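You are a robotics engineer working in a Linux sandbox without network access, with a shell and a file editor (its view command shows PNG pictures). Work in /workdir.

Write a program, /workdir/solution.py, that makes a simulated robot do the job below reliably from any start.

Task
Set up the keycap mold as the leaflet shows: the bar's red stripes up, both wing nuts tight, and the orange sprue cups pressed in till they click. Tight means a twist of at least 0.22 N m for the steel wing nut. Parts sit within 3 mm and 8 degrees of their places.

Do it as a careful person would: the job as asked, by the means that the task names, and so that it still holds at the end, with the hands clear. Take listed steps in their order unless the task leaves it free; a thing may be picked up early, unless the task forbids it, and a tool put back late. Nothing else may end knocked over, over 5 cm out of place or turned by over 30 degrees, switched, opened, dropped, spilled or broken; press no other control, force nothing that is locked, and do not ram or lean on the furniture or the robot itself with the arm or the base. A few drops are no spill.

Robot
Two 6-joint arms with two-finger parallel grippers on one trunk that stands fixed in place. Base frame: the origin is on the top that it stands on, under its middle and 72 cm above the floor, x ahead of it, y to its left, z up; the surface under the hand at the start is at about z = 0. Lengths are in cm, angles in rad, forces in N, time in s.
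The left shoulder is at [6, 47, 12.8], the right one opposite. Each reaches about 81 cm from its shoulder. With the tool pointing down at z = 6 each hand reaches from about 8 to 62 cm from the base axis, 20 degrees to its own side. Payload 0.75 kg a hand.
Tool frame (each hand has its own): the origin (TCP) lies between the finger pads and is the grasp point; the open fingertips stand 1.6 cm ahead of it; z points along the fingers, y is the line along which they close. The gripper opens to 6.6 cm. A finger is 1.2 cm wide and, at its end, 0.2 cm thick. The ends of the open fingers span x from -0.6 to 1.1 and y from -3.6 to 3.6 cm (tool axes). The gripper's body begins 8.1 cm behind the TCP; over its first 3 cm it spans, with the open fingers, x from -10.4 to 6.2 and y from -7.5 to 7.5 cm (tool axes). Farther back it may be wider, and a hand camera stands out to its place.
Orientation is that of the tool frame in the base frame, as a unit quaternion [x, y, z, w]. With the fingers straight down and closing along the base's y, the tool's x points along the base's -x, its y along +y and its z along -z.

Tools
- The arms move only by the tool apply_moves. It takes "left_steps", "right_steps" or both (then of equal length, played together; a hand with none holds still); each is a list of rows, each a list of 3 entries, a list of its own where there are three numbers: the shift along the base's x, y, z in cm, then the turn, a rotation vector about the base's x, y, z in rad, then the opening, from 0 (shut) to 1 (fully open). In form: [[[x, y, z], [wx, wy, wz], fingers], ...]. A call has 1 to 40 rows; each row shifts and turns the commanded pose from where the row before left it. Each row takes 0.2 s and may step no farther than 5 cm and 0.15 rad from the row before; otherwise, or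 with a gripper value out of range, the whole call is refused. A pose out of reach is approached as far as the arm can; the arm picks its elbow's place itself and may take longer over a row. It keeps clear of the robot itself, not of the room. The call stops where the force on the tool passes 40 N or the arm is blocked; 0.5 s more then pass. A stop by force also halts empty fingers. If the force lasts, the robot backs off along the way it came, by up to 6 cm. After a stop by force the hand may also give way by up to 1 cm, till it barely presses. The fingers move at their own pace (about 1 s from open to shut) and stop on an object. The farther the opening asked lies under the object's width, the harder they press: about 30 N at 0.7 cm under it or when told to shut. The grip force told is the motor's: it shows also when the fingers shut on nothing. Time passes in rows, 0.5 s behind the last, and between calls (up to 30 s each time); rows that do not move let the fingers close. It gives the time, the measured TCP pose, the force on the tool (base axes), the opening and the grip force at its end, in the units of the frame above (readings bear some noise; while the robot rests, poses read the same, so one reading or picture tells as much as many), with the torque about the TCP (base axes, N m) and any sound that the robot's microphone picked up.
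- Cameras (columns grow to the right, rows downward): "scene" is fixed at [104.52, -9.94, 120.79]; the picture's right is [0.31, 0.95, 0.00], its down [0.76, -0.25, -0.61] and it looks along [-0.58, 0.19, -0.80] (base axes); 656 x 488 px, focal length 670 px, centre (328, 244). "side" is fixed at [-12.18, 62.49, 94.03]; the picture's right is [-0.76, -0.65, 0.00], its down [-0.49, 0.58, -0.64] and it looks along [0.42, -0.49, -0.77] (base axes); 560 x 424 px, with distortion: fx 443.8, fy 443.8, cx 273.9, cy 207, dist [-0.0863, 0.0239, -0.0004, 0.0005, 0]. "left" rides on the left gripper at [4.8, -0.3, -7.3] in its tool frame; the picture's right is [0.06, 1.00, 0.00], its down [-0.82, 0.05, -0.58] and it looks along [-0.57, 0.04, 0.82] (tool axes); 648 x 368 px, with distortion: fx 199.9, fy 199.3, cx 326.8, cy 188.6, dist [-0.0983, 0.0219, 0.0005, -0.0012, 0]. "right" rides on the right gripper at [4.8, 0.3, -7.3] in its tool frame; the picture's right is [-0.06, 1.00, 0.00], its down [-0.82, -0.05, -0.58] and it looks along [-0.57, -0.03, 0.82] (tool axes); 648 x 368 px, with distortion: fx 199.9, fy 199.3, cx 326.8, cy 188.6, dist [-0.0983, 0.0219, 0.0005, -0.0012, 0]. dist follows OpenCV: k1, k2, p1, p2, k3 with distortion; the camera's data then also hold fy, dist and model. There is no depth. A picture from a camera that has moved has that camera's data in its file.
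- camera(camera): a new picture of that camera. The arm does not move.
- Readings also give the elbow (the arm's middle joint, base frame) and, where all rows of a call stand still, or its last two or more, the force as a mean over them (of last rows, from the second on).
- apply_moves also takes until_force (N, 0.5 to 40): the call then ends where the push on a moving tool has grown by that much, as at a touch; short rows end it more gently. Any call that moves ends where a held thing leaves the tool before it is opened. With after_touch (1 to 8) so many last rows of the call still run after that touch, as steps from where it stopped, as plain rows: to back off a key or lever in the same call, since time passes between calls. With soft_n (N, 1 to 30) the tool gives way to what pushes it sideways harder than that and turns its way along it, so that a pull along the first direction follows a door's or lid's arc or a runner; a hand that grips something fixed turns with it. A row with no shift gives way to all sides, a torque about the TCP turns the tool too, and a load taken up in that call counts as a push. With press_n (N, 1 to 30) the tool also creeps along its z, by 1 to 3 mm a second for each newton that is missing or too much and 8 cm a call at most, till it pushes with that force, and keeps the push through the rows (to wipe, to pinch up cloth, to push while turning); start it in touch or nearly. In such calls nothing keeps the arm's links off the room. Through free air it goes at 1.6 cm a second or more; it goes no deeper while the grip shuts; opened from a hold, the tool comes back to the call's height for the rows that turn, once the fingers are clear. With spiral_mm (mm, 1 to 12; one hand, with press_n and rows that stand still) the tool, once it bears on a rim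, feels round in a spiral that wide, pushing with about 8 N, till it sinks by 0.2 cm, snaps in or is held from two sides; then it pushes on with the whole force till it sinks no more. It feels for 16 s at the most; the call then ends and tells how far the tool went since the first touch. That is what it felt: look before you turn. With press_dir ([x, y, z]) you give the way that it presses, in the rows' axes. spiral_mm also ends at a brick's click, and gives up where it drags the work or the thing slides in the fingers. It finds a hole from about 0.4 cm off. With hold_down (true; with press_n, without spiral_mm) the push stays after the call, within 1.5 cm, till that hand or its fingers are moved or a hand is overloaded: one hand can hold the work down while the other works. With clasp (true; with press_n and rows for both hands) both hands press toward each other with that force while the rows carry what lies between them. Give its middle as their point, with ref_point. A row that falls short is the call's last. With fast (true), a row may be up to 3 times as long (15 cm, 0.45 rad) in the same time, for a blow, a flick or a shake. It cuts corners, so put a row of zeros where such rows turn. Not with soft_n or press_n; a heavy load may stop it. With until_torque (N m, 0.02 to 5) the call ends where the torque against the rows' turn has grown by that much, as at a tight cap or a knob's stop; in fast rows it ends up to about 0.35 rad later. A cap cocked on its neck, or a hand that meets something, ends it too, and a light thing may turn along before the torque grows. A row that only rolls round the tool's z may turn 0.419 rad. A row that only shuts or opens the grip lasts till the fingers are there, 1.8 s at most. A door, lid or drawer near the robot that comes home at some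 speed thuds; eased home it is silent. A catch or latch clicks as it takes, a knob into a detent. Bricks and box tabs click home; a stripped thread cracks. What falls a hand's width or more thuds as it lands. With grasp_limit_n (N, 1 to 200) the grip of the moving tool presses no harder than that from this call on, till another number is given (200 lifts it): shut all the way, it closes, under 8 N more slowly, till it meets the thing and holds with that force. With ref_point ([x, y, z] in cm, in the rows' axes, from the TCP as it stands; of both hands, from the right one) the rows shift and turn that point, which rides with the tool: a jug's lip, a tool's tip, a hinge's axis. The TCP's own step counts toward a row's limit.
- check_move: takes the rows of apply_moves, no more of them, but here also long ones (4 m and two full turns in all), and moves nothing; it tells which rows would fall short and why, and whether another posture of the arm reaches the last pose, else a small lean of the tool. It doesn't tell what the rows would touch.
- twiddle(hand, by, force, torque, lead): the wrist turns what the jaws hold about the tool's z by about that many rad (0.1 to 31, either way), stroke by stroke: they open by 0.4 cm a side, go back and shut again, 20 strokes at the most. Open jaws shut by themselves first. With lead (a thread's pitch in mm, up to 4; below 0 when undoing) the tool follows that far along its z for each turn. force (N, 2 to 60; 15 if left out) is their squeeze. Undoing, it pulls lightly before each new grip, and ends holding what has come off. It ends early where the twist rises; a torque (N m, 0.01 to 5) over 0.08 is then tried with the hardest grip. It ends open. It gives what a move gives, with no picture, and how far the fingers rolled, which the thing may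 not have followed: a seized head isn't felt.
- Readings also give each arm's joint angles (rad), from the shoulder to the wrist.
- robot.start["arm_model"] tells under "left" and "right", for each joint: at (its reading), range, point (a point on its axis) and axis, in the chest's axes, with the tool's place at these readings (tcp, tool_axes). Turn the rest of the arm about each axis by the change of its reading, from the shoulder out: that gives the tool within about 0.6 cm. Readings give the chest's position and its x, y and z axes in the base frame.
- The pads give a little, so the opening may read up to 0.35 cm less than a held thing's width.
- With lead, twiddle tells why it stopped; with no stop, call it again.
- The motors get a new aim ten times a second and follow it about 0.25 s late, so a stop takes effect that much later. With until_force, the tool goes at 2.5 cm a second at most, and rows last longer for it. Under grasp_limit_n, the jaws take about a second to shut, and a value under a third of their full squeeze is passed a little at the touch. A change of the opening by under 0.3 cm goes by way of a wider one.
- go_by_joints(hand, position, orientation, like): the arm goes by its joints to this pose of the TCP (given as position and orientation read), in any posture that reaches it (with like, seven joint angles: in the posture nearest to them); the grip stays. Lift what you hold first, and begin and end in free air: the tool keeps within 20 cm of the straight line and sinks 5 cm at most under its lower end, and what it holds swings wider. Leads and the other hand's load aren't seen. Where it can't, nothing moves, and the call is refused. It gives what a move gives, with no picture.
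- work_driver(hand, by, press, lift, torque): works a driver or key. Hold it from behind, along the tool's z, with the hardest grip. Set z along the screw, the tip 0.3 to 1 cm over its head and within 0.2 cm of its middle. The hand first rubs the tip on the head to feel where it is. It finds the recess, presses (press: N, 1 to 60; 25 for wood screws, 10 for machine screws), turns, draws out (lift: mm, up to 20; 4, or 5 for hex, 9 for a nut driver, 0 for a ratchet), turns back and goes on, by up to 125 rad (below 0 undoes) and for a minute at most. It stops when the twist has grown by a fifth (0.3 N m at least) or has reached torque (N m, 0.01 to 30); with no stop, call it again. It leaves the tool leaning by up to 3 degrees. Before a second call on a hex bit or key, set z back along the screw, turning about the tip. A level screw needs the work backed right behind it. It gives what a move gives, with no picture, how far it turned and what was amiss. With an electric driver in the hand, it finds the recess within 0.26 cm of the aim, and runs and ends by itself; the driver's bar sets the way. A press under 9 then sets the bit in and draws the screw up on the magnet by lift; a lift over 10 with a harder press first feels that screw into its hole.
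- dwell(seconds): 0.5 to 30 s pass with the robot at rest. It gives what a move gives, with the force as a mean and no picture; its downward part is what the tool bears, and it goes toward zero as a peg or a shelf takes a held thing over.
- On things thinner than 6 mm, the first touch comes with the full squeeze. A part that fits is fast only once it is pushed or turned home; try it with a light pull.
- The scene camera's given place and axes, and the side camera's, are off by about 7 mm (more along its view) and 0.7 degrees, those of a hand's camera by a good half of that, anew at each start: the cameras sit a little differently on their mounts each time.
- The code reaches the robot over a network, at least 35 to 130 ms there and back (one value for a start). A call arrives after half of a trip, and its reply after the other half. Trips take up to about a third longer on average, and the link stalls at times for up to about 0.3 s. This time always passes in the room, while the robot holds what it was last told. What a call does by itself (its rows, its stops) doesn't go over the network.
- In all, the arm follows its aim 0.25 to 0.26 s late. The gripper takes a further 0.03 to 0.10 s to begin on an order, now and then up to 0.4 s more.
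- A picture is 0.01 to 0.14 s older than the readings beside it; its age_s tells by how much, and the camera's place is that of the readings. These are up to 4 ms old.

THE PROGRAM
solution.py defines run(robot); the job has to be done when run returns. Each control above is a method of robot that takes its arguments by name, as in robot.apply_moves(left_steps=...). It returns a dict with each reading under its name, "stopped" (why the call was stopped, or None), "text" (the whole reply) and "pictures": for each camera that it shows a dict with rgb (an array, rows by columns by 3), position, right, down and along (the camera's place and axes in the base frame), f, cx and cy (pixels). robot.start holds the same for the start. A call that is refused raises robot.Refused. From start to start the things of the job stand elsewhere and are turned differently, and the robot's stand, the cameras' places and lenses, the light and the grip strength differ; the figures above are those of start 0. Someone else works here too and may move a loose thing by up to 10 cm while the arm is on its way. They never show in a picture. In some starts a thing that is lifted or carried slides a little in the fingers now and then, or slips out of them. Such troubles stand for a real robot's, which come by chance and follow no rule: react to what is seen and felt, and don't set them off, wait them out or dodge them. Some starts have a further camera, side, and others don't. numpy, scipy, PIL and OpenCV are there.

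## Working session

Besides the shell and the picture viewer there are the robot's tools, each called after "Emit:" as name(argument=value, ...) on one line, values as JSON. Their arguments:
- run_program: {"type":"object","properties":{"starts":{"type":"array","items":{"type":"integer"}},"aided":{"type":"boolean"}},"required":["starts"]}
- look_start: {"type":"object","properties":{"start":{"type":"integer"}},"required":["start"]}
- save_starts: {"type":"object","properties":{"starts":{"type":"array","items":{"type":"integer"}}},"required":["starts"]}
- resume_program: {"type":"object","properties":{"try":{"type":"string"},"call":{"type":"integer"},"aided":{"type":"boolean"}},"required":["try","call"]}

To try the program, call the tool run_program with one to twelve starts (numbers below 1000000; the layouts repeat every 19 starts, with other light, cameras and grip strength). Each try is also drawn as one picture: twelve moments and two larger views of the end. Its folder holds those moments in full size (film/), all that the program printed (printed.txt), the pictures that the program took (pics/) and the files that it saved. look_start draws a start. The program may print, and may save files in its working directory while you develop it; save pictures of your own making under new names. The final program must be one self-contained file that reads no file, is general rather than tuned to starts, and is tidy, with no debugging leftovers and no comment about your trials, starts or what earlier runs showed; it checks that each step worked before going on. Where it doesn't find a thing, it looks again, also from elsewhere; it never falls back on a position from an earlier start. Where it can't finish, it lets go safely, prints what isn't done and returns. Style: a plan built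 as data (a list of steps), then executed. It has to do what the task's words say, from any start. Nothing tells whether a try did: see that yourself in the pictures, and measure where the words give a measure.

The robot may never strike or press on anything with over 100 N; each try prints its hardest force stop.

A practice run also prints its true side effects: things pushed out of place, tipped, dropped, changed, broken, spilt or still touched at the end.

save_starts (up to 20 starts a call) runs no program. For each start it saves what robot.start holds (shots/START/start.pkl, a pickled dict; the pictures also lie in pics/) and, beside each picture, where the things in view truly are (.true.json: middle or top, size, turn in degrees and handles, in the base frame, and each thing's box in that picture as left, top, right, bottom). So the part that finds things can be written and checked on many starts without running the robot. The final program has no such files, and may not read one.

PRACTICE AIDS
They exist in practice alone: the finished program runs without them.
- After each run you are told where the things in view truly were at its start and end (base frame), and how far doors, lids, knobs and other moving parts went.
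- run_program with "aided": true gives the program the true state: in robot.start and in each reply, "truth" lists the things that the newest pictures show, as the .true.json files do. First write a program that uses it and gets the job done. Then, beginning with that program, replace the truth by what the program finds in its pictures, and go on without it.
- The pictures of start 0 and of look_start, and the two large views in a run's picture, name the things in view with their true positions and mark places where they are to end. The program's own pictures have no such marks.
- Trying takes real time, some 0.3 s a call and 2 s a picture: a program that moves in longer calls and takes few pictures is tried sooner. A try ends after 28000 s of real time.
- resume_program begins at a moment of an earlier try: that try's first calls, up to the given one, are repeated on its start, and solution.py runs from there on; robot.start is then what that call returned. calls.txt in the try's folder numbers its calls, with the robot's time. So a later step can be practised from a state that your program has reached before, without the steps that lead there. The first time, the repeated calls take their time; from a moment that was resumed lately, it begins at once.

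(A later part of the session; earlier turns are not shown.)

View /workdir/v/a.png

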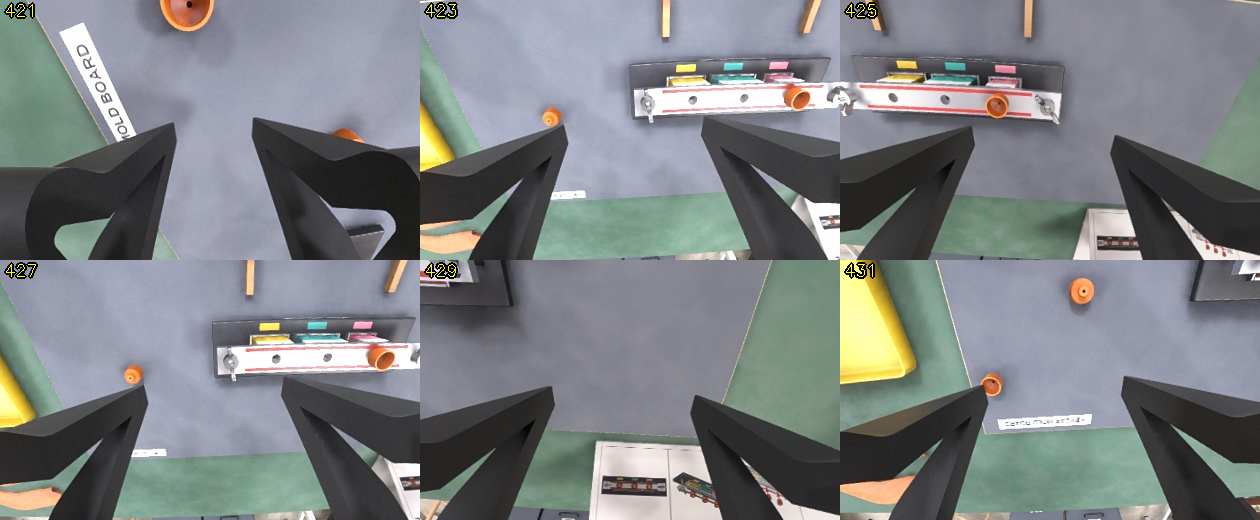

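```bash
cd /workdir; wc -l src/*; cat mk.sh; cat src/g_job.py
```

```text
   77 src/a_geometry.py
  193 src/b_kit.py
  164 src/c_vision.py
  232 src/d_world.py
  135 src/e_find.py
  165 src/f_arm.py
  440 src/g_job.py
 1406 total
if [ "$1" = final ]; then
  cat src/[a-g]_*.py | grep -v '^ *_p(' > solution.py
else
  cat src/[a-g]_*.py dev.py $@ > solution.py
fi
python3 -m py_compile solution.py
# ---------------------------------------------------------------- the job

LOOKOUTS = [(25, 12, 21), (34, 26, 17), (21, 27, 17), (36, 8, 18), (20, 5, 18), (40, 36, 20), (26, 40, 20)]
IN_FINGERS = (0.25, 0.02, 0.35, 0.01, 0.08, 0.01)
ON_STUD = (0.02, 0.02, 0.03, 0.003, 0.003, 0.15)
AT_REST = (0.25, 0.25, 0.02, 0.004, 0.004, 0.08)
LET_GO = (0.1, 0.1, 0.15, 0.03, 0.03, 0.03)
OPEN_BY = 1.4
FAR_EDGE = 47.0
WING_GAP = 2.0  # the fingers clear a nut's hub but not its wings
WING_LEAD, WING_TOUCH = 1.2, 0.85  # how far the wings are ahead of the fingers as these close in, and as they push
WRIST_END = 1.9
THREAD = 2 * np.pi * (STUD_TOP - Nut.entry - BAR_TOP) / PITCH  # about so far a nut turns till it meets the bar
TIGHT = 0.22  # N m
ATTEMPTS = 5


class Job:
    def __init__(self, robot):
        self.robot, self.world = robot, World()
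        self.arms = [Arm(robot, self.world, name) for name in ("left", "right")]
        add = self.world.add_thing
        self.base, self.bar = add("clamp base", None), add("clamp bar", Bar())
        self.blocks = [add(f"{colour} block", Block(colour)) for colour in LENGTHS]
        self.cores = [add(f"core for the {colour} block", Core(colour)) for colour in LENGTHS]
        self.cups = [add(f"sprue cup {i + 1}", Cup()) for i in range(3)]
        self.nuts = [add(f"wing nut {i + 1}", Nut()) for i in range(2)]

    # ---- looking

    def look(self, arm):
        """Takes a picture with a hand's camera and notes which of the known things nearby it shows."""
        view = arm.look()
        view.seen = {}
        for thing in self.world.things:
            near = 45 if thing in (self.base, self.bar) else 26
            if thing.known and norm(thing.pose[:3, 3] - arm.camera.pose[:3, 3]) < near:
                shift = IN_FINGERS if thing.parent is arm else None if thing.parent else AT_REST
                if thing in self.nuts and thing.parent is not arm:
                    shift = (shift or ON_STUD)[:5] + (0.7,)
                view.seen[thing] = self.world.observe(view, thing, shift=shift)
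        return view

    def lookouts(self, arm):
        return [frame((x, y * arm.side, z)) @ DOWN for x, y, z in LOOKOUTS]

    def calibrate(self, arm):
        """Finds the camera's place from the fingers, and the arm's errors from the base."""
        fingers = False
        for lookout in self.lookouts(arm):
            self.travel(arm, lookout, FULL_GAP)
            view = arm.look()
            fingers = self.world.observe(view, arm, 0.75) or fingers
            still_there = self.base.known and self.world.observe(view, self.base, 0.7, AT_REST)
            if (still_there or find_base(view, self.base)) and fingers:
                return
        raise Trouble(f"the {arm.name} hand's camera does not find the clamp base")

    def survey(self):
        """Looks from one place after another till every part is found."""
        for index, arm in itertools.product(range(len(LOOKOUTS)), self.arms):
            if all(part.known for part in self.world.things):
                return
            self.travel(arm, self.lookouts(arm)[index], FULL_GAP)
            view = self.look(arm)
            for part in self.world.things:
                if not part.known:
                    find_part(view, part)
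        missing = [part.name for part in self.world.things if not part.known]
        if missing:
            raise Trouble("not found: " + ", ".join(missing))

    # ---- moving about

    def load_of(self, arm):
        return next((thing for thing in self.world.things if thing.known and thing.parent is arm), None)

    def glide(self, arm, goal, gap=None):
        """Goes to a pose over whatever lies between."""
        begin, load = arm.pose, self.load_of(arm)
        track = np.linspace(tip_of(begin), tip_of(goal), 40)
        hang = max(0, tip_of(begin)[2] - load.pose[2, 3]) if load else 0
        radius = 13.5 if load is self.bar else 4.5
        height = next(z for z in np.arange(3.25, 20, 0.25) if clearance(self.world, track, load, z).min() > radius) + 1.2 + hang
        over = [raised(pose, height - tip_of(pose)[2]) for pose in (begin, goal) if tip_of(pose)[2] < height - 0.3]
        arm.move(*over, goal, gap=gap)

    def park(self, arm):
        self.glide(arm, frame((24, 35 * arm.side, 16)) @ DOWN)

    def travel(self, arm, goal, gap=None):
        """Goes to a pose after the other arm has made way."""
        other = self.arms[arm is self.arms[0]]
        track = np.linspace(arm.pose[:2, 3], goal[:2, 3], 20)
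        if norm(track - other.pose[:2, 3], axis=1).min() < 23 or other.side * other.pose[1, 3] < 11:
            self.park(other)
        self.glide(arm, goal, gap)

    def home_in(self, arm, goal_now, tolerance, leeway=0.015, must_see=(), tries=5):
        """Looks and corrects till the fingertips are at a goal that is worked out anew from each picture."""
        for attempt in range(tries + 1):
            view = self.look(arm)
            for thing in must_see:
                if not view.seen.get(thing):
                    raise Trouble(f"the {thing.name} is not where it was")
            goal = goal_now()
            miss, turn = tip_of(goal) - tip_of(arm.pose), turn_of(goal @ inv(arm.pose))
            _p('miss', miss.round(2), np.degrees(turn).round(1))
            if attempt == tries or (norm(miss * (1, 1, 0.25)) < tolerance and abs(turn[2]) < leeway and norm(turn[:2]) < 0.03):
                return
            if norm(miss[:2]) > 0.35 or norm(turn[:2]) > 0.025:
                arm.move(goal, stride=0.5)
            else:
                arm.nudge(goal)

    # ---- picking and placing

    def grips(self, part):
        """Tool poses, in a part's frame, that hold it from above; the later ones lean more."""
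        shape = part.shape
        for lean in (0,) if isinstance(shape, (Nut, Bar)) else (0, 0.14, -0.14, 0.28, -0.28):
            yield (frame((0, 0, shape.height - shape.grip_depth), (0, lean, 0)) @ DOWN
                   @ frame((0 if isinstance(shape, Nut) else -Fingers.MIDDLE, 0, -Fingers.TIP)))

    def holds(self, arm, part, grip, pose, step, lift):
        """The turns of a part about its z at which an arm can hold it in a pose, each with its cost and the hand's roll."""
        for angle in np.arange(0, 6.2, step):
            turn = frame(turn=(0, 0, angle))
            tool = pose @ turn @ grip
            joints, room = arm.posture(raised(tool, lift))
            free = self.world.distance(transform(tool, Fingers.hull(part.shape.width + OPEN_BY)), part)
            if room > 0 and free > 0:
                overhang = transform(tool, [(-10.4, y, -10) for y in (-7.5, 7.5)])[:, 0].max() - FAR_EDGE
                cost = 4 * max(0, 0.35 - room) + 4 * max(0, 0.7 - free) + 0.2 * max(0, overhang) + 0.15 * abs(joints[5])
                yield cost, turn, joints[5] * arm.wrist_way

    def choose(self, part, origin, target, step):
        """The best arm, grip and turns of the part at both ends for bringing it from one pose to another."""
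        options = []
        for arm, grip in itertools.product(self.arms, self.grips(part)):
            ends = list(self.holds(arm, part, grip, target, step, part.shape.entry + 2))
            for first, last in itertools.product(ends and self.holds(arm, part, grip, origin, part.shape.period, 5), ends):
                cost = first[0] + last[0] + 4 * tilt_of(grip @ DOWN) + 0.15 * abs(first[2] - last[2])
                if not isinstance(part.shape, (Nut, Cup)):
                    cost += 0.5 * abs(yaw_of(target @ last[1] @ inv(origin @ first[1])))
                options.append((cost, arm, grip, first[1], last[1]))
        return min(options, key=lambda option: option[0], default=None)

    def reach_for(self, arm, part, grip):
        """Brings the open fingers around a part."""
        shape = part.shape
        self.travel(arm, raised(part.pose @ grip, shape.grip_depth + 1.7), shape.width + OPEN_BY)
        if not part.parent:
            part.loosen((0.1, 0.1, 0, 0, 0, 0.03))
        if not self.look(arm).seen.get(part) or abs(yaw_of(part.pose @ grip @ inv(arm.pose))) > 0.4:
            if not part.parent:
                part.local = None
            raise Trouble(f"the {part.name} is not where it was")
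        arm.move(part.pose @ grip, stride=1.0)
        self.home_in(arm, lambda: part.pose @ grip, 0.13, must_see=[part])

    def grasps(self, arm, part):
        return abs(arm.shape.gap - part.shape.width + 0.12) < 0.3

    def shut_on(self, arm, part):
        arm.set_gap(part.shape.width - 1.2)
        if not self.grasps(arm, part):
            part.local = None
            raise Trouble(f"the {part.name} is not in the fingers")

    def pick(self, arm, part, grip):
        _p('pick', part.name, arm.name, np.degrees(tilt_of(grip @ DOWN)).round(), grip=grip)
        self.reach_for(arm, part, grip)
        self.shut_on(arm, part)
        held = inv(arm.pose) @ part.pose
        held[1, 3] = 0
        part.origin = part.pose
        part.put(arm, held, (0.06, 0.05, 0.06, 0.02, 0.03, 0.02))
        arm.heard.clear()

    def offset(self, part, seat):
        """A part's twist away from its seat on the base."""
        return log_twist(inv(self.base.pose @ seat) @ part.pose)

    def rise(self, part, seat):
        """How far a part, or the bar's higher end, is above its seat."""
        offset = self.offset(part, seat)
        return offset[2] + abs(offset[4]) * STUD_SPAN * (part is self.bar)

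    def over(self, part, seat, height):
        """The tool's pose that has the held part at a height above its seat."""
        return raised(self.base.pose @ seat, height) @ inv(part.local)

    def clicked(self, arm):
        return bool({"snap", "click"} & set(arm.heard))

    def work_down(self, arm, part, seat, aim, level):
        """Lowers a part onto its seat and stirs it there till it has sunk below a level."""
        lower = arm.move if self.offset(part, seat)[2] - aim > 1.5 else arm.nudge
        lower(self.over(part, seat, aim), stride=0.3, touching=True)
        for radius in (0.25, 0.35, None):
            part.loosen((0.05, 0.01, 0.05, 0.005, 0.03, 0.005))
            seen = self.look(arm).seen.get(part)
            _p('down', self.offset(part, seat).round(3), arm.reply[arm.name + '_contact_force'])
            if (seen and self.rise(part, seat) < level) or (part in self.cups and self.clicked(arm)):
                return True
            if radius:
                arm.stir(self.over(part, seat, self.offset(part, seat)[2] - 0.4), radius)
        return False

    def insert(self, arm, part, seat):
        """Carries a held part to its seat and works it in."""
        entry = part.shape.entry
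        self.travel(arm, self.over(part, seat, entry + 1.4))
        part.loosen((0.05, 0.02, 0.05, 0.01, 0.03, 0.01))
        signs = [seen for thing, seen in self.look(arm).seen.items() if self.base in (thing, thing.parent)]
        if False in signs and True not in signs:
            raise Trouble("the mold is not where it was")
        _p('held', part=part)
        for attempt in range(3):
            arm.move(self.over(part, seat, entry + 0.4), stride=0.5)
            self.home_in(arm, lambda: self.over(part, seat, entry + 0.4), 0.08, must_see=[part])
            if all(self.work_down(arm, part, seat, *stage) for stage in part.shape.stages):
                return
        raise Trouble(f"the {part.name} does not go in")

    def press_home(self, arm, cup, seat):
        for depth in np.arange(0.2, 3, 0.3):
            if self.clicked(arm) or arm.force[2] > 25:
                break
            arm.nudge(self.over(cup, seat, -depth), touching=True)
            _p('press', round(depth, 1), arm.reply[arm.name + '_contact_force'], self.offset(cup, seat))
        if not self.clicked(arm):
            raise Trouble(f"the {cup.name} does not click")

    def let_go(self, arm, width):
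        arm.set_gap(width + OPEN_BY)
        arm.move(raised(arm.pose, 3), stride=1.0)

    def release(self, arm, part, seat):
        """Lets go of a part and checks that it stays in its seat."""
        part.put(self.base, seat, LET_GO)
        self.let_go(arm, part.shape.width)
        seen, offset = self.look(arm).seen.get(part), self.offset(part, seat)
        _p('left', offset.round(3), self.rise(part, seat).round(2))
        if not seen:
            part.local = None
        if not seen or norm(offset[:2]) > 0.3 or offset[2] > 0.25 or norm(offset[3:5]) > 0.1:
            raise Trouble(f"the {part.name} does not sit right")

    def set_down(self, arm, part, pose):
        self.travel(arm, raised(pose, 1.2) @ inv(part.local))
        self.look(arm)
        arm.move(raised(pose, -0.1) @ inv(part.local), stride=0.4, touching=True)
        part.put(None, frame(np.append(part.pose[:2, 3] - pose[:2, 3], 0)) @ pose, AT_REST)
        self.let_go(arm, part.shape.width)
        self.look(arm)

    def relays(self, part, seat, top):
        """Ways of bringing a part to a bare spot of the board from which an arm can bring it to its seat."""
        for x, y in itertools.product((0, -4, 4), (8.5, -8.5)):
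            spot = self.base.pose @ frame((x, y, 0))
            if top.bare(spot[:2, 3], 2.5) > 0.97 and clearance(self.world, [spot[:2, 3]], part)[0] > 3:
                there = self.choose(part, part.pose, spot, np.pi / 2)
                on = there and self.choose(part, spot @ there[4], self.base.pose @ seat, part.shape.symmetry)
                if on:
                    yield (there[0] + on[0], *there[1:4], spot @ there[4])

    def pass_on(self, part, seat):
        """Sets a part down within reach of the arm that can seat it."""
        arm = min(self.arms, key=lambda arm: norm(arm.points[1] - part.pose[:3, 3]))
        for lookout in sorted(self.lookouts(arm), key=lambda pose: norm((pose - self.base.pose)[:2, 3]))[:3]:
            self.travel(arm, lookout, FULL_GAP)
            options = list(self.relays(part, seat, TopView(self.look(arm), BOARD_TOP)))
            if options:
                _, arm, grip, turn, spot = min(options, key=lambda option: option[0])
                _p('spot', len(options), spot[:2, 3])
                part.put(None, part.pose @ turn, AT_REST)
                self.pick(arm, part, grip)
                return self.set_down(arm, part, spot)
        raise Trouble(f"no arm can bring the {part.name} to its place")

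    def mount(self, part):
        self.survey()
        seat = part.seat
        for _ in range(3):
            choice = self.choose(part, part.pose, self.base.pose @ seat, part.shape.symmetry)
            if choice:
                break
            self.pass_on(part, seat)
        else:
            raise Trouble(f"no arm can bring the {part.name} to its place")
        _, arm, grip, a, b = choice
        seat = seat @ b
        part.put(None, part.pose @ a, AT_REST)
        self.pick(arm, part, grip)
        self.insert(arm, part, seat)
        if part in self.cups:
            self.press_home(arm, part, seat)
        self.release(arm, part, seat)
        if part in self.nuts:
            part.put(self.base, level(seat[:2, 3], seat[2, 3], yaw_of(part.local)), ON_STUD)
            part.first_yaw, part.turned, part.idle_twists = yaw_of(part.local), 0.0, []

    # ---- turning the nuts

    def take_hold(self, nut):
        """Puts the open fingers around a nut on its stud, behind its wings, with the wrist wound back."""
        grip = frame(turn=(0, 0, WING_LEAD)) @ next(self.grips(nut))
        options = [(cost - 0.15 * abs(roll) + abs(roll + 1.6), arm, turn) for arm in self.arms
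                   for cost, turn, roll in self.holds(arm, nut, grip, nut.pose, np.pi, 3)]
        if not options:
            raise Trouble(f"no arm can turn the {nut.name}")
        _, arm, turn = min(options, key=lambda option: option[0])
        nut.put(self.base, nut.local @ turn, ON_STUD)
        self.reach_for(arm, nut, grip)
        arm.set_gap(WING_GAP)
        return arm, grip

    def turn(self, arm, nut, motion, by, **options):
        """Rolls the hand clockwise; the sides of the fingers push the nut's wings ahead of them."""
        play = wrap(yaw_of(inv(nut.pose) @ arm.pose) - np.pi / 2, np.pi) + np.pi / 2 - WING_TOUCH
        touch = arm.wrist + max(0, play)
        motion(by, **options)
        by = max(0, arm.wrist - touch)
        nut.put(self.base, nut.local @ frame((0, 0, -PITCH * by / (2 * np.pi)), (0, 0, -by)), ON_STUD)
        nut.turned += by + wrap(nut.first_yaw - yaw_of(nut.local) - nut.turned - by, np.pi)

    def wind_back(self, arm, nut, grip):
        arm.set_gap(Nut.width + OPEN_BY)
        by = np.pi * (arm.wrist > WRIST_END - 1)
        nut.put(self.base, nut.local @ frame(turn=(0, 0, by)), ON_STUD)
        arm.roll(WING_TOUCH - WING_LEAD - by)
        self.home_in(arm, lambda: nut.pose @ grip, 0.15, 0.12, must_see=[nut])
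        arm.set_gap(WING_GAP)

    def spin(self, arm, nut):
        """A quick stroke; true once the nut has nearly reached the bar."""
        stroke = min(THREAD - 2.5 - nut.turned, WRIST_END - arm.wrist)
        self.turn(arm, nut, arm.roll, max(stroke, 0.2), until_torque=TIGHT)
        nut.idle_twists.append(arm.twist)
        _p('stroke', round(nut.turned / 2 / np.pi, 2), round(arm.wrist, 2), arm.twist, arm.force, bool(arm.reply['stopped']), nut.local[2, 3].round(2), _truth('nut'))
        return THREAD - nut.turned < (2 * np.pi if arm.reply["stopped"] else np.pi)

    def wring(self, arm, nut):
        """A stroke in small steps; true once the twist, less the wrist's friction, stays at twice the one asked."""
        twists = [0.0]
        for _ in range(100):
            step = 0.06 if twists[-1] < TIGHT else 0.04 if twists[-1] < 2 * TIGHT else 0.005
            self.turn(arm, nut, arm.wring, step, until_torque=6 * TIGHT)
            twists.append(arm.twist - np.median(nut.idle_twists))
            _p('fine', round(nut.turned / 2 / np.pi, 2), arm.twist, arm.force, (tip_of(arm.pose) - nut.pose[:3, 3]).round(2), arm.shape.gap, _truth('nut'))
            if min(twists[-3:]) > 2 * TIGHT:
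                return True
            if arm.reply["stopped"] or arm.wrist > WRIST_END or norm(tip_of(arm.pose)[:2] - nut.pose[:2, 3]) > 0.5:
                break
        return False

    def screw(self, nut, stroke):
        """Turns a nut stroke by stroke till one tells that it is done, and checks that the nut has come down."""
        arm, grip = self.take_hold(nut)
        for _ in range(16):
            if stroke(arm, nut):
                break
            self.wind_back(arm, nut, grip)
        else:
            raise Trouble(f"the {nut.name} does not get home")
        self.let_go(arm, Nut.width)
        nut.loosen((0, 0, 0.15, 0, 0, 0))
        if not self.look(arm).seen.get(nut) or nut.local[2, 3] > BAR_TOP + 0.3:
            raise Trouble(f"the {nut.name} has not come down")
        _p('height', nut.local[2, 3].round(2))

    # ---- the plan

    def get_bearings(self):
        for arm in self.arms:
            self.calibrate(arm)
        self.survey()

    def mounts(self, parts, xs, z):
        """Steps that bring parts to their seats along the base, the longest way first."""
        for part, x in zip(parts, xs):
            part.seat = frame((x, 0, z))
        parts = sorted(parts, key=lambda part: -norm((self.base.pose @ part.seat - part.pose)[:3, 3]))
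        return [(f"put in the {part.name}", self.mount, part) for part in parts]

    def plan(self):
        """The leaflet's steps. Both nuts are down before either is tightened, so that the bar stays level."""
        stations = [self.base.shape.stations[colour] for colour in LENGTHS]
        first, second = self.nuts
        return [*self.mounts(self.blocks, stations, PLATE),
                *self.mounts(self.cores, stations, BLOCK_TOP - Core.entry),
                *self.mounts([self.bar], [0], CORE_TOP),
                *self.mounts(self.nuts, (-STUD_SPAN, STUD_SPAN), STUD_TOP - Nut.entry),
                *[(f"run down the {nut.name}", self.screw, nut, self.spin) for nut in (first, second)],
                *[(f"tighten the {nut.name}", self.screw, nut, self.wring) for nut in (second, first, second)],
                *self.mounts(self.cups, STATIONS, BAR_TOP - Cup.entry)]

    def free_hands(self):
        """A part that is still held goes back to where it was picked up; one that has got away must be sought."""
        for arm in self.arms:
            part = self.load_of(arm)
            if part and self.grasps(arm, part):
                self.set_down(arm, part, part.origin)
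            elif arm.gap < Cup.width + OPEN_BY or part:
                if part:
                    part.local = None
                    _p('LOST', part.name, 'from', part.origin[:3, 3], 'hand', arm.pose[:3, 3], 'call', _D['n'])
                self.let_go(arm, Nut.width)

    def stand_back(self):
        self.free_hands()
        for arm in self.arms:
            self.park(arm)

    def execute(self, step):
        """Does a step. After a mishap it frees the hands, looks for the base again and starts the step over."""
        words, action, *arguments = step
        for attempt in range(ATTEMPTS):
            try:
                if attempt:
                    self.free_hands()
                    self.calibrate(min(self.arms, key=lambda arm: arm.side * arm.pose[1, 3]))
                action(*arguments)
                return True
            except (Trouble, np.linalg.LinAlgError) as trouble:
                print(f"Trying to {words}: {trouble}")
        return False

    def work_through(self, steps):
        """Executes steps in their order till one fails; gives those that are not done."""
        return list(itertools.dropwhile(self.execute, steps))


def run(robot):
    job = Job(robot)
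    undone = job.work_through([("find the parts and set up the mold", job.get_bearings)]) or job.work_through(job.plan())
    undone += job.work_through([("bring the hands clear", job.stand_back)])
    print("Not done: " + "; ".join(step[0] for step in undone) if undone else "The mold is set up.")
```

```bash
cd /workdir; cat src/a_geometry.py src/b_kit.py src/c_vision.py
```

```text
"""Sets up the keycap mold: blocks, cores, clamp bar, wing nuts and sprue cups.

The hand cameras fit edge models of the kit's parts. One Kalman filter holds the parts' poses,
the arms' joint errors and the cameras' mounts. Lengths are in cm, angles in rad.
"""
import itertools
import re

import cv2
import numpy as np
from numpy.linalg import inv, norm
from scipy.spatial.transform import Rotation


class Trouble(Exception):
    """A step did not work out."""


# ---------------------------------------------------------------- geometry

def frame(shift=(0, 0, 0), turn=(0, 0, 0)):
    """A 4x4 pose from a shift and a rotation vector or matrix."""
    pose = np.eye(4)
    turn = np.array(turn, float)
    pose[:3, :3] = cv2.Rodrigues(turn)[0] if turn.ndim == 1 else Rotation.from_matrix(turn).as_matrix()
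    pose[:3, 3] = shift
    return pose


def turn_of(pose):
    return Rotation.from_matrix(pose[:3, :3]).as_rotvec()


def tilt_of(pose):
    return np.arccos(np.clip(pose[2, 2], -1, 1))


def yaw_of(pose):
    return np.arctan2(pose[1, 0], pose[0, 0])


def wrap(angle, period=2 * np.pi):
    return (angle + period / 2) % period - period / 2


def raised(pose, by):
    return frame((0, 0, by)) @ pose


def transform(pose, points):
    return np.asarray(points, float) @ pose[:3, :3].T + pose[:3, 3]


def exp_twists(twists):
    """Rotation matrices and shifts of many twists (shift part first)."""
    v, w = twists[:, :3], twists[:, 3:]
    a = np.maximum(norm(w, axis=1, keepdims=True), 1e-4)
    wv = np.cross(w, v)
    shifts = v + (1 - np.cos(a)) / a ** 2 * wv + (a - np.sin(a)) / a ** 3 * np.cross(w, wv)
    return Rotation.from_rotvec(w).as_matrix(), shifts


def exp_twist(twist):
    turns, shifts = exp_twists(np.asarray(twist, float)[None])
    return np.block([[turns[0], shifts.T], [0, 0, 0, 1]])


def log_twist(pose):
    p, w = pose[:3, 3], turn_of(pose)
    return np.r_[p - np.cross(w, p) / 2 + np.cross(w, np.cross(w, p)) / 12, w]


def adjoint(pose):
    turn = pose[:3, :3]
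    return np.block([[turn, np.cross(pose[:3, 3], turn.T).T], [np.zeros((3, 3)), turn]])


# ---------------------------------------------------------------- the kit
# A part's frame lies under its middle, z up; the fingers close along its y; it goes into its seat by entry.
# A stage of that way is a height above the seat to aim at, and one that the part must then be below.
# An edge is a row of point and tangent; seen by the eye, its colour lies to the tangent's left.

BOARD_TOP = 0.9
PLATE, RIM, STUD_TOP, STUD_SPAN = 1.2, 0.5, 6.8, 11.2
BLOCK_TOP, CORE_TOP, BAR_TOP = 3.4, 4.4, 5.2  # above the base's foot, as are PLATE and STUD_TOP
PITCH = 0.1
STATIONS = (-6.0, 0.0, 6.0)
LENGTHS = {"pink": 3.2, "yellow": 4.15, "teal": 5.1}
CHANNELS = {"light": (1 / 3, 1 / 3, 1 / 3), "red": (1, -1, 0), "pink": (1, -1, 0), "teal": (-1, 1, 0),
            "yellow": (0.5, 0.5, -1), "orange": (1, 0, -1)}


def segment(a, b, count, trim=0.2):
    a, b = np.array(a, float), np.array(b, float)
    length = norm(b - a)
    trim = min(trim, length / 3)
    along = np.linspace(trim, length - trim, count)[:, None]
    return np.c_[a + along * (b - a) / length, np.tile((b - a) / length, (count, 1))]


def rectangle(middle, half_x, half_y, counts, trim=0.2):
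    corners = np.array([(-1, -1, 0), (1, -1, 0), (1, 1, 0), (-1, 1, 0)]) * (half_x, half_y, 0) + middle
    return np.vstack([segment(corners[i], corners[(i + 1) % 4], counts[i % 2], trim) for i in range(4)])


def arc(middle, radius, count, start=0.0, span=2 * np.pi):
    a = start + (np.arange(count) + 0.5) * span / count
    return np.c_[radius * np.c_[np.cos(a), np.sin(a), 0 * a] + middle, -np.sin(a), np.cos(a), 0 * a]


def reverse(edges):
    return edges * (1, 1, 1, -1, -1, -1)


def box_silhouette(middle, half, eye):
    """The edges between the faces of a box that the eye sees and those that it doesn't."""
    half = np.array(half)
    faces = [(n, n @ (eye - middle) > abs(n) @ half) for n in np.vstack([np.eye(3), -np.eye(3)])]
    edges = []
    for (a, sees_a), (b, sees_b) in itertools.product(faces, faces):
        if sees_a and not sees_b and a @ b == 0:
            centre, reach = middle + (a + b) * half, np.cross(a, b) * half
            edges.append(segment(centre - reach, centre + reach, 2 + int(5 * norm(reach)), 0.3))
    return np.vstack(edges or [np.zeros((0, 6))])


def cone_silhouette(low, high, eye):
    """The outline of a cut cone around the z axis; low and high are its ends' (radius, z)."""
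    toward = np.arctan2(eye[1], eye[0])
    radius = low[0] + (high[0] - low[0]) * (eye[2] - low[1]) / (high[1] - low[1])
    seen = np.arccos(np.clip(radius / max(norm(eye[:2]), 1e-6), -1, 1))
    near, far = (toward - seen, 2 * seen), (toward + seen, 2 * (np.pi - seen))
    top, bottom = ((0, 0, high[1]), high[0]), ((0, 0, low[1]), low[0])
    edges = [arc(*top, 24, *far) if eye[2] > high[1] else reverse(arc(*top, 14, *near)),
             reverse(arc(*bottom, 20, *far)) if eye[2] < low[1] else arc(*bottom, 1 + int(10 * seen), *near)]
    if 1 < seen < 2:
        for side, ends in ((1, (low, high)), (-1, (high, low))):
            x, y = np.cos(toward + side * seen), np.sin(toward + side * seen)
            edges.append(segment(*[(r * x, r * y, z) for r, z in ends], 4))
    return np.vstack(edges)


class Shape:
    seen, found = 0.6, 0.8  # the share of its edges that must show where it is expected, and where it is sought
    period = np.pi  # it looks the same when turned so far
    symmetry = np.pi  # it fits its seat when turned so far


class Base(Shape):
    """The clamp base. A coloured tag beside each of its pockets tells which block goes there."""
    TAGS = 2.8

    def __init__(self, colours):
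        self.stations = dict(zip(colours, STATIONS))
        self.solids = [((0, 0, PLATE / 2), (13, 3.6, PLATE / 2))]
        self.solids += [((x, 0, STUD_TOP / 2), (0.35, 0.35, STUD_TOP / 2)) for x in (-STUD_SPAN, STUD_SPAN)]
        self.solids += [((x, 0, PLATE + RIM / 2), (LENGTHS[colour] / 2 + 0.38, 1.98, RIM / 2))
                        for colour, x in self.stations.items()]

    def outline(self, eye):
        for colour, x in self.stations.items():
            yield colour, rectangle((x, self.TAGS, PLATE), 1.2, 0.4, (8, 4))
            yield "light", rectangle((x, 0, PLATE + RIM), LENGTHS[colour] / 2 + 0.375, 1.975, (10, 8), 0.45)
            yield "light", reverse(rectangle((x, 0, PLATE + RIM), LENGTHS[colour] / 2 + 0.07, 1.67, (10, 8)))


class Block(Shape):
    height, width, grip_depth, entry = 2.2, 3.2, 1.3, RIM
    stages = [(-0.1, 0.2)]

    def __init__(self, colour):
        self.colour, self.length = colour, LENGTHS[colour]
        self.solids = [((0, 0, 1.1), (self.length / 2, 1.6, 1.1))]
        if self.length == self.width:
            self.period = np.pi / 2

    def outline(self, eye):
        yield self.colour, box_silhouette(*self.solids[0], eye)


class Core(Shape):
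    height, width, grip_depth, entry, colour, found = 1.6, 3.2, 0.8, 0.6, "white", 0.9
    stages = [(0.0, 0.3)]

    def __init__(self, station):
        self.length = LENGTHS[station]
        half = (self.height - self.entry) / 2
        self.solids = [((0, 0, self.entry + half), (self.length / 2, 1.6, half))]
        if self.length == self.width:
            self.period = np.pi / 2

    def outline(self, eye):
        yield "light", box_silhouette(*self.solids[0], eye)
        top = rectangle((0, 0, self.height), self.length / 2, 1.6, (8, 8))
        sight = eye - top[:, :3]
        yield "light", top[np.cross(sight, top[:, 3:])[:, 2] > 0.02 * (sight ** 2).sum(1)]  # above a side in full view
        yield "light", reverse(arc((0, 0, self.height), 0.2, 12))


class Bar(Shape):
    height, width, length, grip_depth, entry, colour = 0.8, 3.0, 25.2, 0.68, STUD_TOP - CORE_TOP, "red"
    stages = [(entry - 0.6, entry - 0.3), (-0.2, 0.13)]
    solids = [((0, 0, 0.4), (12.6, 1.5, 0.4))]

    def outline(self, eye):
        yield "light", rectangle((0, 0, 0.8), 12.6, 1.5, (30, 6))
        for side in (-1, 1):
            yield "red", rectangle((0, side * 1.125, 0.8), 9.5, 0.175, (24, 2))
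            yield "light", reverse(arc((side * STUD_SPAN, 0, 0.8), 0.35, 12))
        for x in STATIONS:
            yield "light", reverse(arc((x, 0, 0.8), 0.525, 20))


class Nut(Shape):
    height, width, length, grip_depth, entry, colour = 1.9, 3.6, 1.6, 1.35, 1.0, "steel"
    seen, found, symmetry = 0.45, 0.66, np.pi / 4
    stages = [(0.4, 0.7), (0.05, 0.4)]
    solids = [((0, 0, 0.5), (0.75, 0.75, 0.5))] + [((0, y, 1.2), (0.15, 0.5, 0.7)) for y in (-1.3, 1.3)]
    WING = [(0.6, 1.0), (1.24, 1.9), (1.8, 1.9), (1.8, 1.0), (0.8, 0.2)]

    def outline(self, eye):
        yield "light", reverse(arc((0, 0, self.entry), 0.31, 16))
        if norm(eye[:2]) > 2:
            yield "any", arc((0, 0, 0), 0.8, 16, np.arctan2(eye[1], eye[0]) - 1.2, 2.4)
        for side in (-1, 1):
            yield "any", arc((0, 0, self.entry), 0.8, 9, side * np.pi / 2 + 0.6, np.pi - 1.2)
            for x in (-0.15, 0.15):
                corners = [(x, side * y, z) for y, z in self.WING[:5 if x * eye[0] > 0.3 else 3]]
                for a, b in zip(corners, corners[1:]):
                    yield "any", segment(a, b, 1 + int(4 * norm(np.subtract(a, b))), 0.15)


class Cup(Shape):
    height, width, length, grip_depth, entry, colour = 2.2, 2.3, 2.3, 1.05, 0.7, "orange"
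    period = symmetry = np.pi / 4
    stages = [(0.1, 0.4)]
    solids = [((0, 0, 1.45), (1.1, 1.1, 0.75)), ((0, 0, 0.35), (0.5, 0.5, 0.35))]

    def outline(self, eye):
        yield "orange", cone_silhouette((1.05, self.entry), (1.15, self.height), eye)
        yield "light", reverse(arc((0, 0, self.height), 0.97, 20))


class Fingers(Shape):
    """The two fingers in the tool's frame."""
    TIP, MIDDLE = 1.6, 0.26
    solids = []
    gap = 6.6

    def corners(self, outer, inner):
        """The silhouette of the finger at +y, so far up its outer and its inner ridge."""
        y = self.gap / 2 + 0.01
        ridge, front, back = np.array([(0.76, y + 0.15, self.TIP), (0.76, y, self.TIP), (-0.23, y, self.TIP)])
        return np.array([ridge + outer * np.array((0.204, 0.43, -1)), ridge, front, back,
                         back + inner * np.array((-0.347, 0.093, -1))])

    @classmethod
    def hull(cls, gap):
        """Points on and in both fingers."""
        return np.array([(x, side * (gap / 2 + y), cls.TIP - up) for up in np.arange(0, 5.5, 0.75) for side in (-1, 1)
                         for x in np.linspace(-0.23 - 0.35 * up, 0.76 + 0.2 * up, 5)
                         for y in np.linspace(0, 0.15 + 0.43 * up, 3)])

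    def outline(self, eye):
        c = self.corners(3, 4)
        edges = reverse(np.vstack([segment(c[0], c[1], 14), segment(c[2], c[3], 8), segment(c[3], c[4], 14)]))
        yield "light", edges
        yield "light", edges * (1, -1, 1, -1, 1, -1)


# ---------------------------------------------------------------- pictures

class Picture:
    DIRECTIONS = 12

    def __init__(self, data):
        self.given_pose = frame(data["position"], np.array([data["right"], data["down"], data["along"]]).T)
        self.focal = np.array([data["f"], data.get("fy", data["f"])])
        self.centre = np.array([data["cx"], data["cy"]]) - 0.5
        self.dist = np.array(data.get("dist", np.zeros(5)), float)
        rgb = np.asarray(data["rgb"], np.float32)
        self.size = np.array(rgb.shape[1::-1])
        self.rgb = self.balanced(rgb)
        self._channels, self._distances = {}, {}

    @staticmethod
    def balanced(rgb):
        """Evens out a hand camera's colour cast, which shows on the dark fingers, and its brightness."""
        some = cv2.blur(rgb, (5, 5))[::4, ::4].reshape(-1, 3)
        cast = some[np.argsort(some.sum(1))[:len(some) // 4]].mean(0) * (0.97, 1, 1.06) + 0.1
        gain = cast.mean() / cast
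        some = some * gain
        greys = some[(np.ptp(some, axis=1) < 0.2 * some.max(1)) & (some.min(1) > 60) & (some.max(1) < 220)]
        return rgb * np.float32(gain * 120 / (np.median(greys) if len(greys) > 100 else 120))

    def project(self, points):
        z = np.maximum(points[..., 2], 0.3)
        x, y = points[..., 0] / z, points[..., 1] / z
        r = x * x + y * y
        k1, k2, p1, p2, k3 = self.dist
        gain = 1 + r * (k1 + r * (k2 + r * k3))
        bent = np.stack([x * gain + 2 * p1 * x * y + p2 * (r + 2 * x * x),
                         y * gain + 2 * p2 * x * y + p1 * (r + 2 * y * y)], -1)
        return bent * self.focal + self.centre

    def inside(self, pixels, margin=4):
        return ((pixels >= margin) & (pixels <= self.size - 1 - margin)).all(-1)

    def pixels_and_normals(self, pose, edges):
        pixels = self.project(transform(pose, edges[:, :3]))
        along = self.project(transform(pose, edges[:, :3] + 0.01 * edges[:, 3:])) - pixels
        along /= norm(along, axis=1, keepdims=True) + 1e-12
        return pixels, along[:, ::-1] * (1, -1)

    def channel(self, name):
        name = "light" if name == "any" else name
        if name not in self._channels:
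            self._channels[name] = cv2.GaussianBlur(self.rgb @ np.float32(CHANNELS[name]), (0, 0), 0.6)
        return self._channels[name]

    def light_at(self, points):
        return cv2.remap(self.channel("light"), self.project(points)[None].astype(np.float32), None, cv2.INTER_LINEAR)[0]

    def distances(self, name):
        """For each direction, how far every pixel is from an edge that rises in that direction."""
        if name not in self._distances:
            smooth = cv2.GaussianBlur(self.channel(name), (0, 0), 0.7)
            gx, gy = cv2.Sobel(smooth, cv2.CV_32F, 1, 0), cv2.Sobel(smooth, cv2.CV_32F, 0, 1)
            edge = cv2.Canny(gx.astype(np.int16), gy.astype(np.int16), 25, 42, L2gradient=True) > 0
            rise, maps = np.arctan2(gy[edge], gx[edge]), []
            for k in range(self.DIRECTIONS):
                match = np.cos(rise - 2 * np.pi * k / self.DIRECTIONS)
                free = np.ones(edge.shape, np.uint8)
                free[edge] = (abs(match) if name == "any" else match) < 0.88
                maps.append(cv2.distanceTransform(free, cv2.DIST_L2, 3))
            self._distances[name] = np.minimum(maps, 99).astype(np.float16)
        return self._distances[name]

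    def nearest_edges(self, names, pixels, normals, reach):
        """How far along each normal the best edge lies, and whether there is one."""
        steps = np.arange(-reach - 1, reach + 1.01, 0.5)
        profile = np.zeros((len(pixels), len(steps)))
        for name, aside in itertools.product(sorted(set(names)), (-1, 0, 1)):
            k = names == name
            at = (pixels[k] + aside * normals[k, ::-1] * (1, -1))[:, None] + steps[:, None] * normals[k, None]
            profile[k] += cv2.remap(self.channel(name), at.astype(np.float32), None, cv2.INTER_CUBIC,
                                    borderMode=cv2.BORDER_REPLICATE) / 3
        rise = profile[:, 2:] - profile[:, :-2]
        rise[names == "any"] = abs(rise[names == "any"])
        before, here, after, steps = rise[:, :-2], rise[:, 1:-1], rise[:, 2:], steps[2:-2]
        score = np.where((here >= before) & (here >= after) & (here > 4.5), here, 0)
        best = np.arange(len(pixels)), (score * np.exp(-0.5 * (steps / reach) ** 2)).argmax(1)
        bend = np.minimum(before[best] - 2 * here[best] + after[best], -1e-6)
        return steps[best[1]] + np.clip(0.25 * (before[best] - after[best]) / bend, -0.5, 0.5), score[best] > 0


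class Fit:
    """The pose of an edge model in a picture, from a guess and that guess's covariance."""

    def __init__(self, picture, guess, covariance, edges_at):
        self.picture, self.guess, self.covariance, self.edges_at = picture, guess, covariance, edges_at
        self.pose, self.information = guess, np.zeros((6, 6))
        self.support = self.surprise = 0.0
        names, edges = edges_at(guess)
        self.count = len(edges)
        if self.count >= 16:
            self._search(names, edges)
            self._refine(*edges_at(self.pose))

    def good(self, support=0.6):
        return self.count >= 16 and self.support >= support and self.surprise < 7

    def _flow(self, edges):
        """How the edges' pixels move with a twist of the model."""
        points = edges[:, :3]
        moves = [np.tile(e, (len(points), 1)) for e in np.eye(3)] + [np.cross(e, points) for e in np.eye(3)]
        pixels = self.picture.project(transform(self.pose, points + 1e-5 * np.array([0 * points] + moves)))
        return (pixels[1:] - pixels[0]) * 1e5

    def _search(self, names, edges):
        """Chamfer matching over poses drawn from the guess's spread, narrowed round by round."""
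        picture, random = self.picture, np.random.default_rng(0)
        some = random.permutation(len(edges))[:150]
        names, edges = names[some], edges[some]
        root = np.linalg.cholesky(self.covariance)
        flow = root.T @ self._flow(edges).reshape(6, -1)
        spread, axes = np.linalg.eigh(flow @ flow.T / len(edges) + 1e-9 * np.eye(6))
        spread = np.sqrt(spread)
        if spread[-1] < 1:
            return
        normals = picture.pixels_and_normals(self.pose, edges)[1]
        way = np.round(np.arctan2(normals[:, 1], normals[:, 0]) / (2 * np.pi) * picture.DIRECTIONS).astype(int)
        rounds = [r for r in ((14, 7), (10, 5), (7, 3), (5, 2), (4, 1.2), (3, 0.7), (3, 0)) if r[1] < 1.5 * spread[-1]]
        draws = 1.2 * random.normal(size=(3000 if spread[-1] > 5 else 800, 6))
        draws[0] = 0
        for cap, step in rounds:
            turns, shifts = exp_twists(draws @ root.T)
            points = transform(self.guess, edges[:, :3] @ turns.transpose(0, 2, 1) + shifts[:, None])
            at = np.clip(picture.project(points) + 0.5, 0, picture.size - 1).astype(int)
            cost = 0.003 * (draws ** 2).sum(1)
            for name in sorted(set(names)):
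                k = names == name
                gaps = picture.distances(name)[way[k], at[:, k, 1], at[:, k, 0]].astype(float)
                cost += np.minimum(gaps, cap).sum(1) / cap / len(edges)
            best = draws[np.argsort(cost)[:30]]
            jitter = random.normal(size=(600, 6)) * np.minimum(0.5, 0.6 * step / spread)
            draws = np.vstack([best, np.repeat(best, 20, axis=0) + jitter @ axes.T])
        self.pose = self.guess @ exp_twist(root @ draws[0])

    def _refine(self, names, edges):
        """Robust Gauss-Newton steps; each colour may also bloom by a fraction of a pixel."""
        self.count = len(edges)
        if self.count < 16:
            return
        blooms = (names[:, None] == np.unique(names)).astype(float)
        bloom = np.zeros(blooms.shape[1])
        prior = np.eye(6 + len(bloom)) / 0.25 ** 2
        prior[:6, :6] = inv(self.covariance)
        for reach in (4, 3, 2, 2, 2):
            pixels, normals = self.picture.pixels_and_normals(self.pose, edges)
            offsets, found = self.picture.nearest_edges(names, pixels, normals, reach)
            offsets -= blooms @ (bloom + 0.2)
            slope = np.c_[(self._flow(edges) * normals).sum(2).T, blooms]
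            state, step = np.r_[log_twist(inv(self.guess) @ self.pose), bloom], np.zeros(len(prior))
            for _ in range(3):
                weight = found / (1 + ((offsets - slope @ step) / (0.25 * reach)) ** 2) / 0.6 ** 2
                total = (slope.T * weight) @ slope + prior
                step = np.linalg.solve(total, slope.T @ (weight * offsets) - prior @ state)
            self.pose, bloom = self.pose @ exp_twist(step[:6]), bloom + step[6:]
        self.information = inv(inv(total)[:6, :6]) - prior[:6, :6]
        self.support = np.mean(found & (abs(offsets - slope @ step) < 0.9))
        self.surprise = np.sqrt(state[:6] @ prior[:6, :6] @ state[:6])
```

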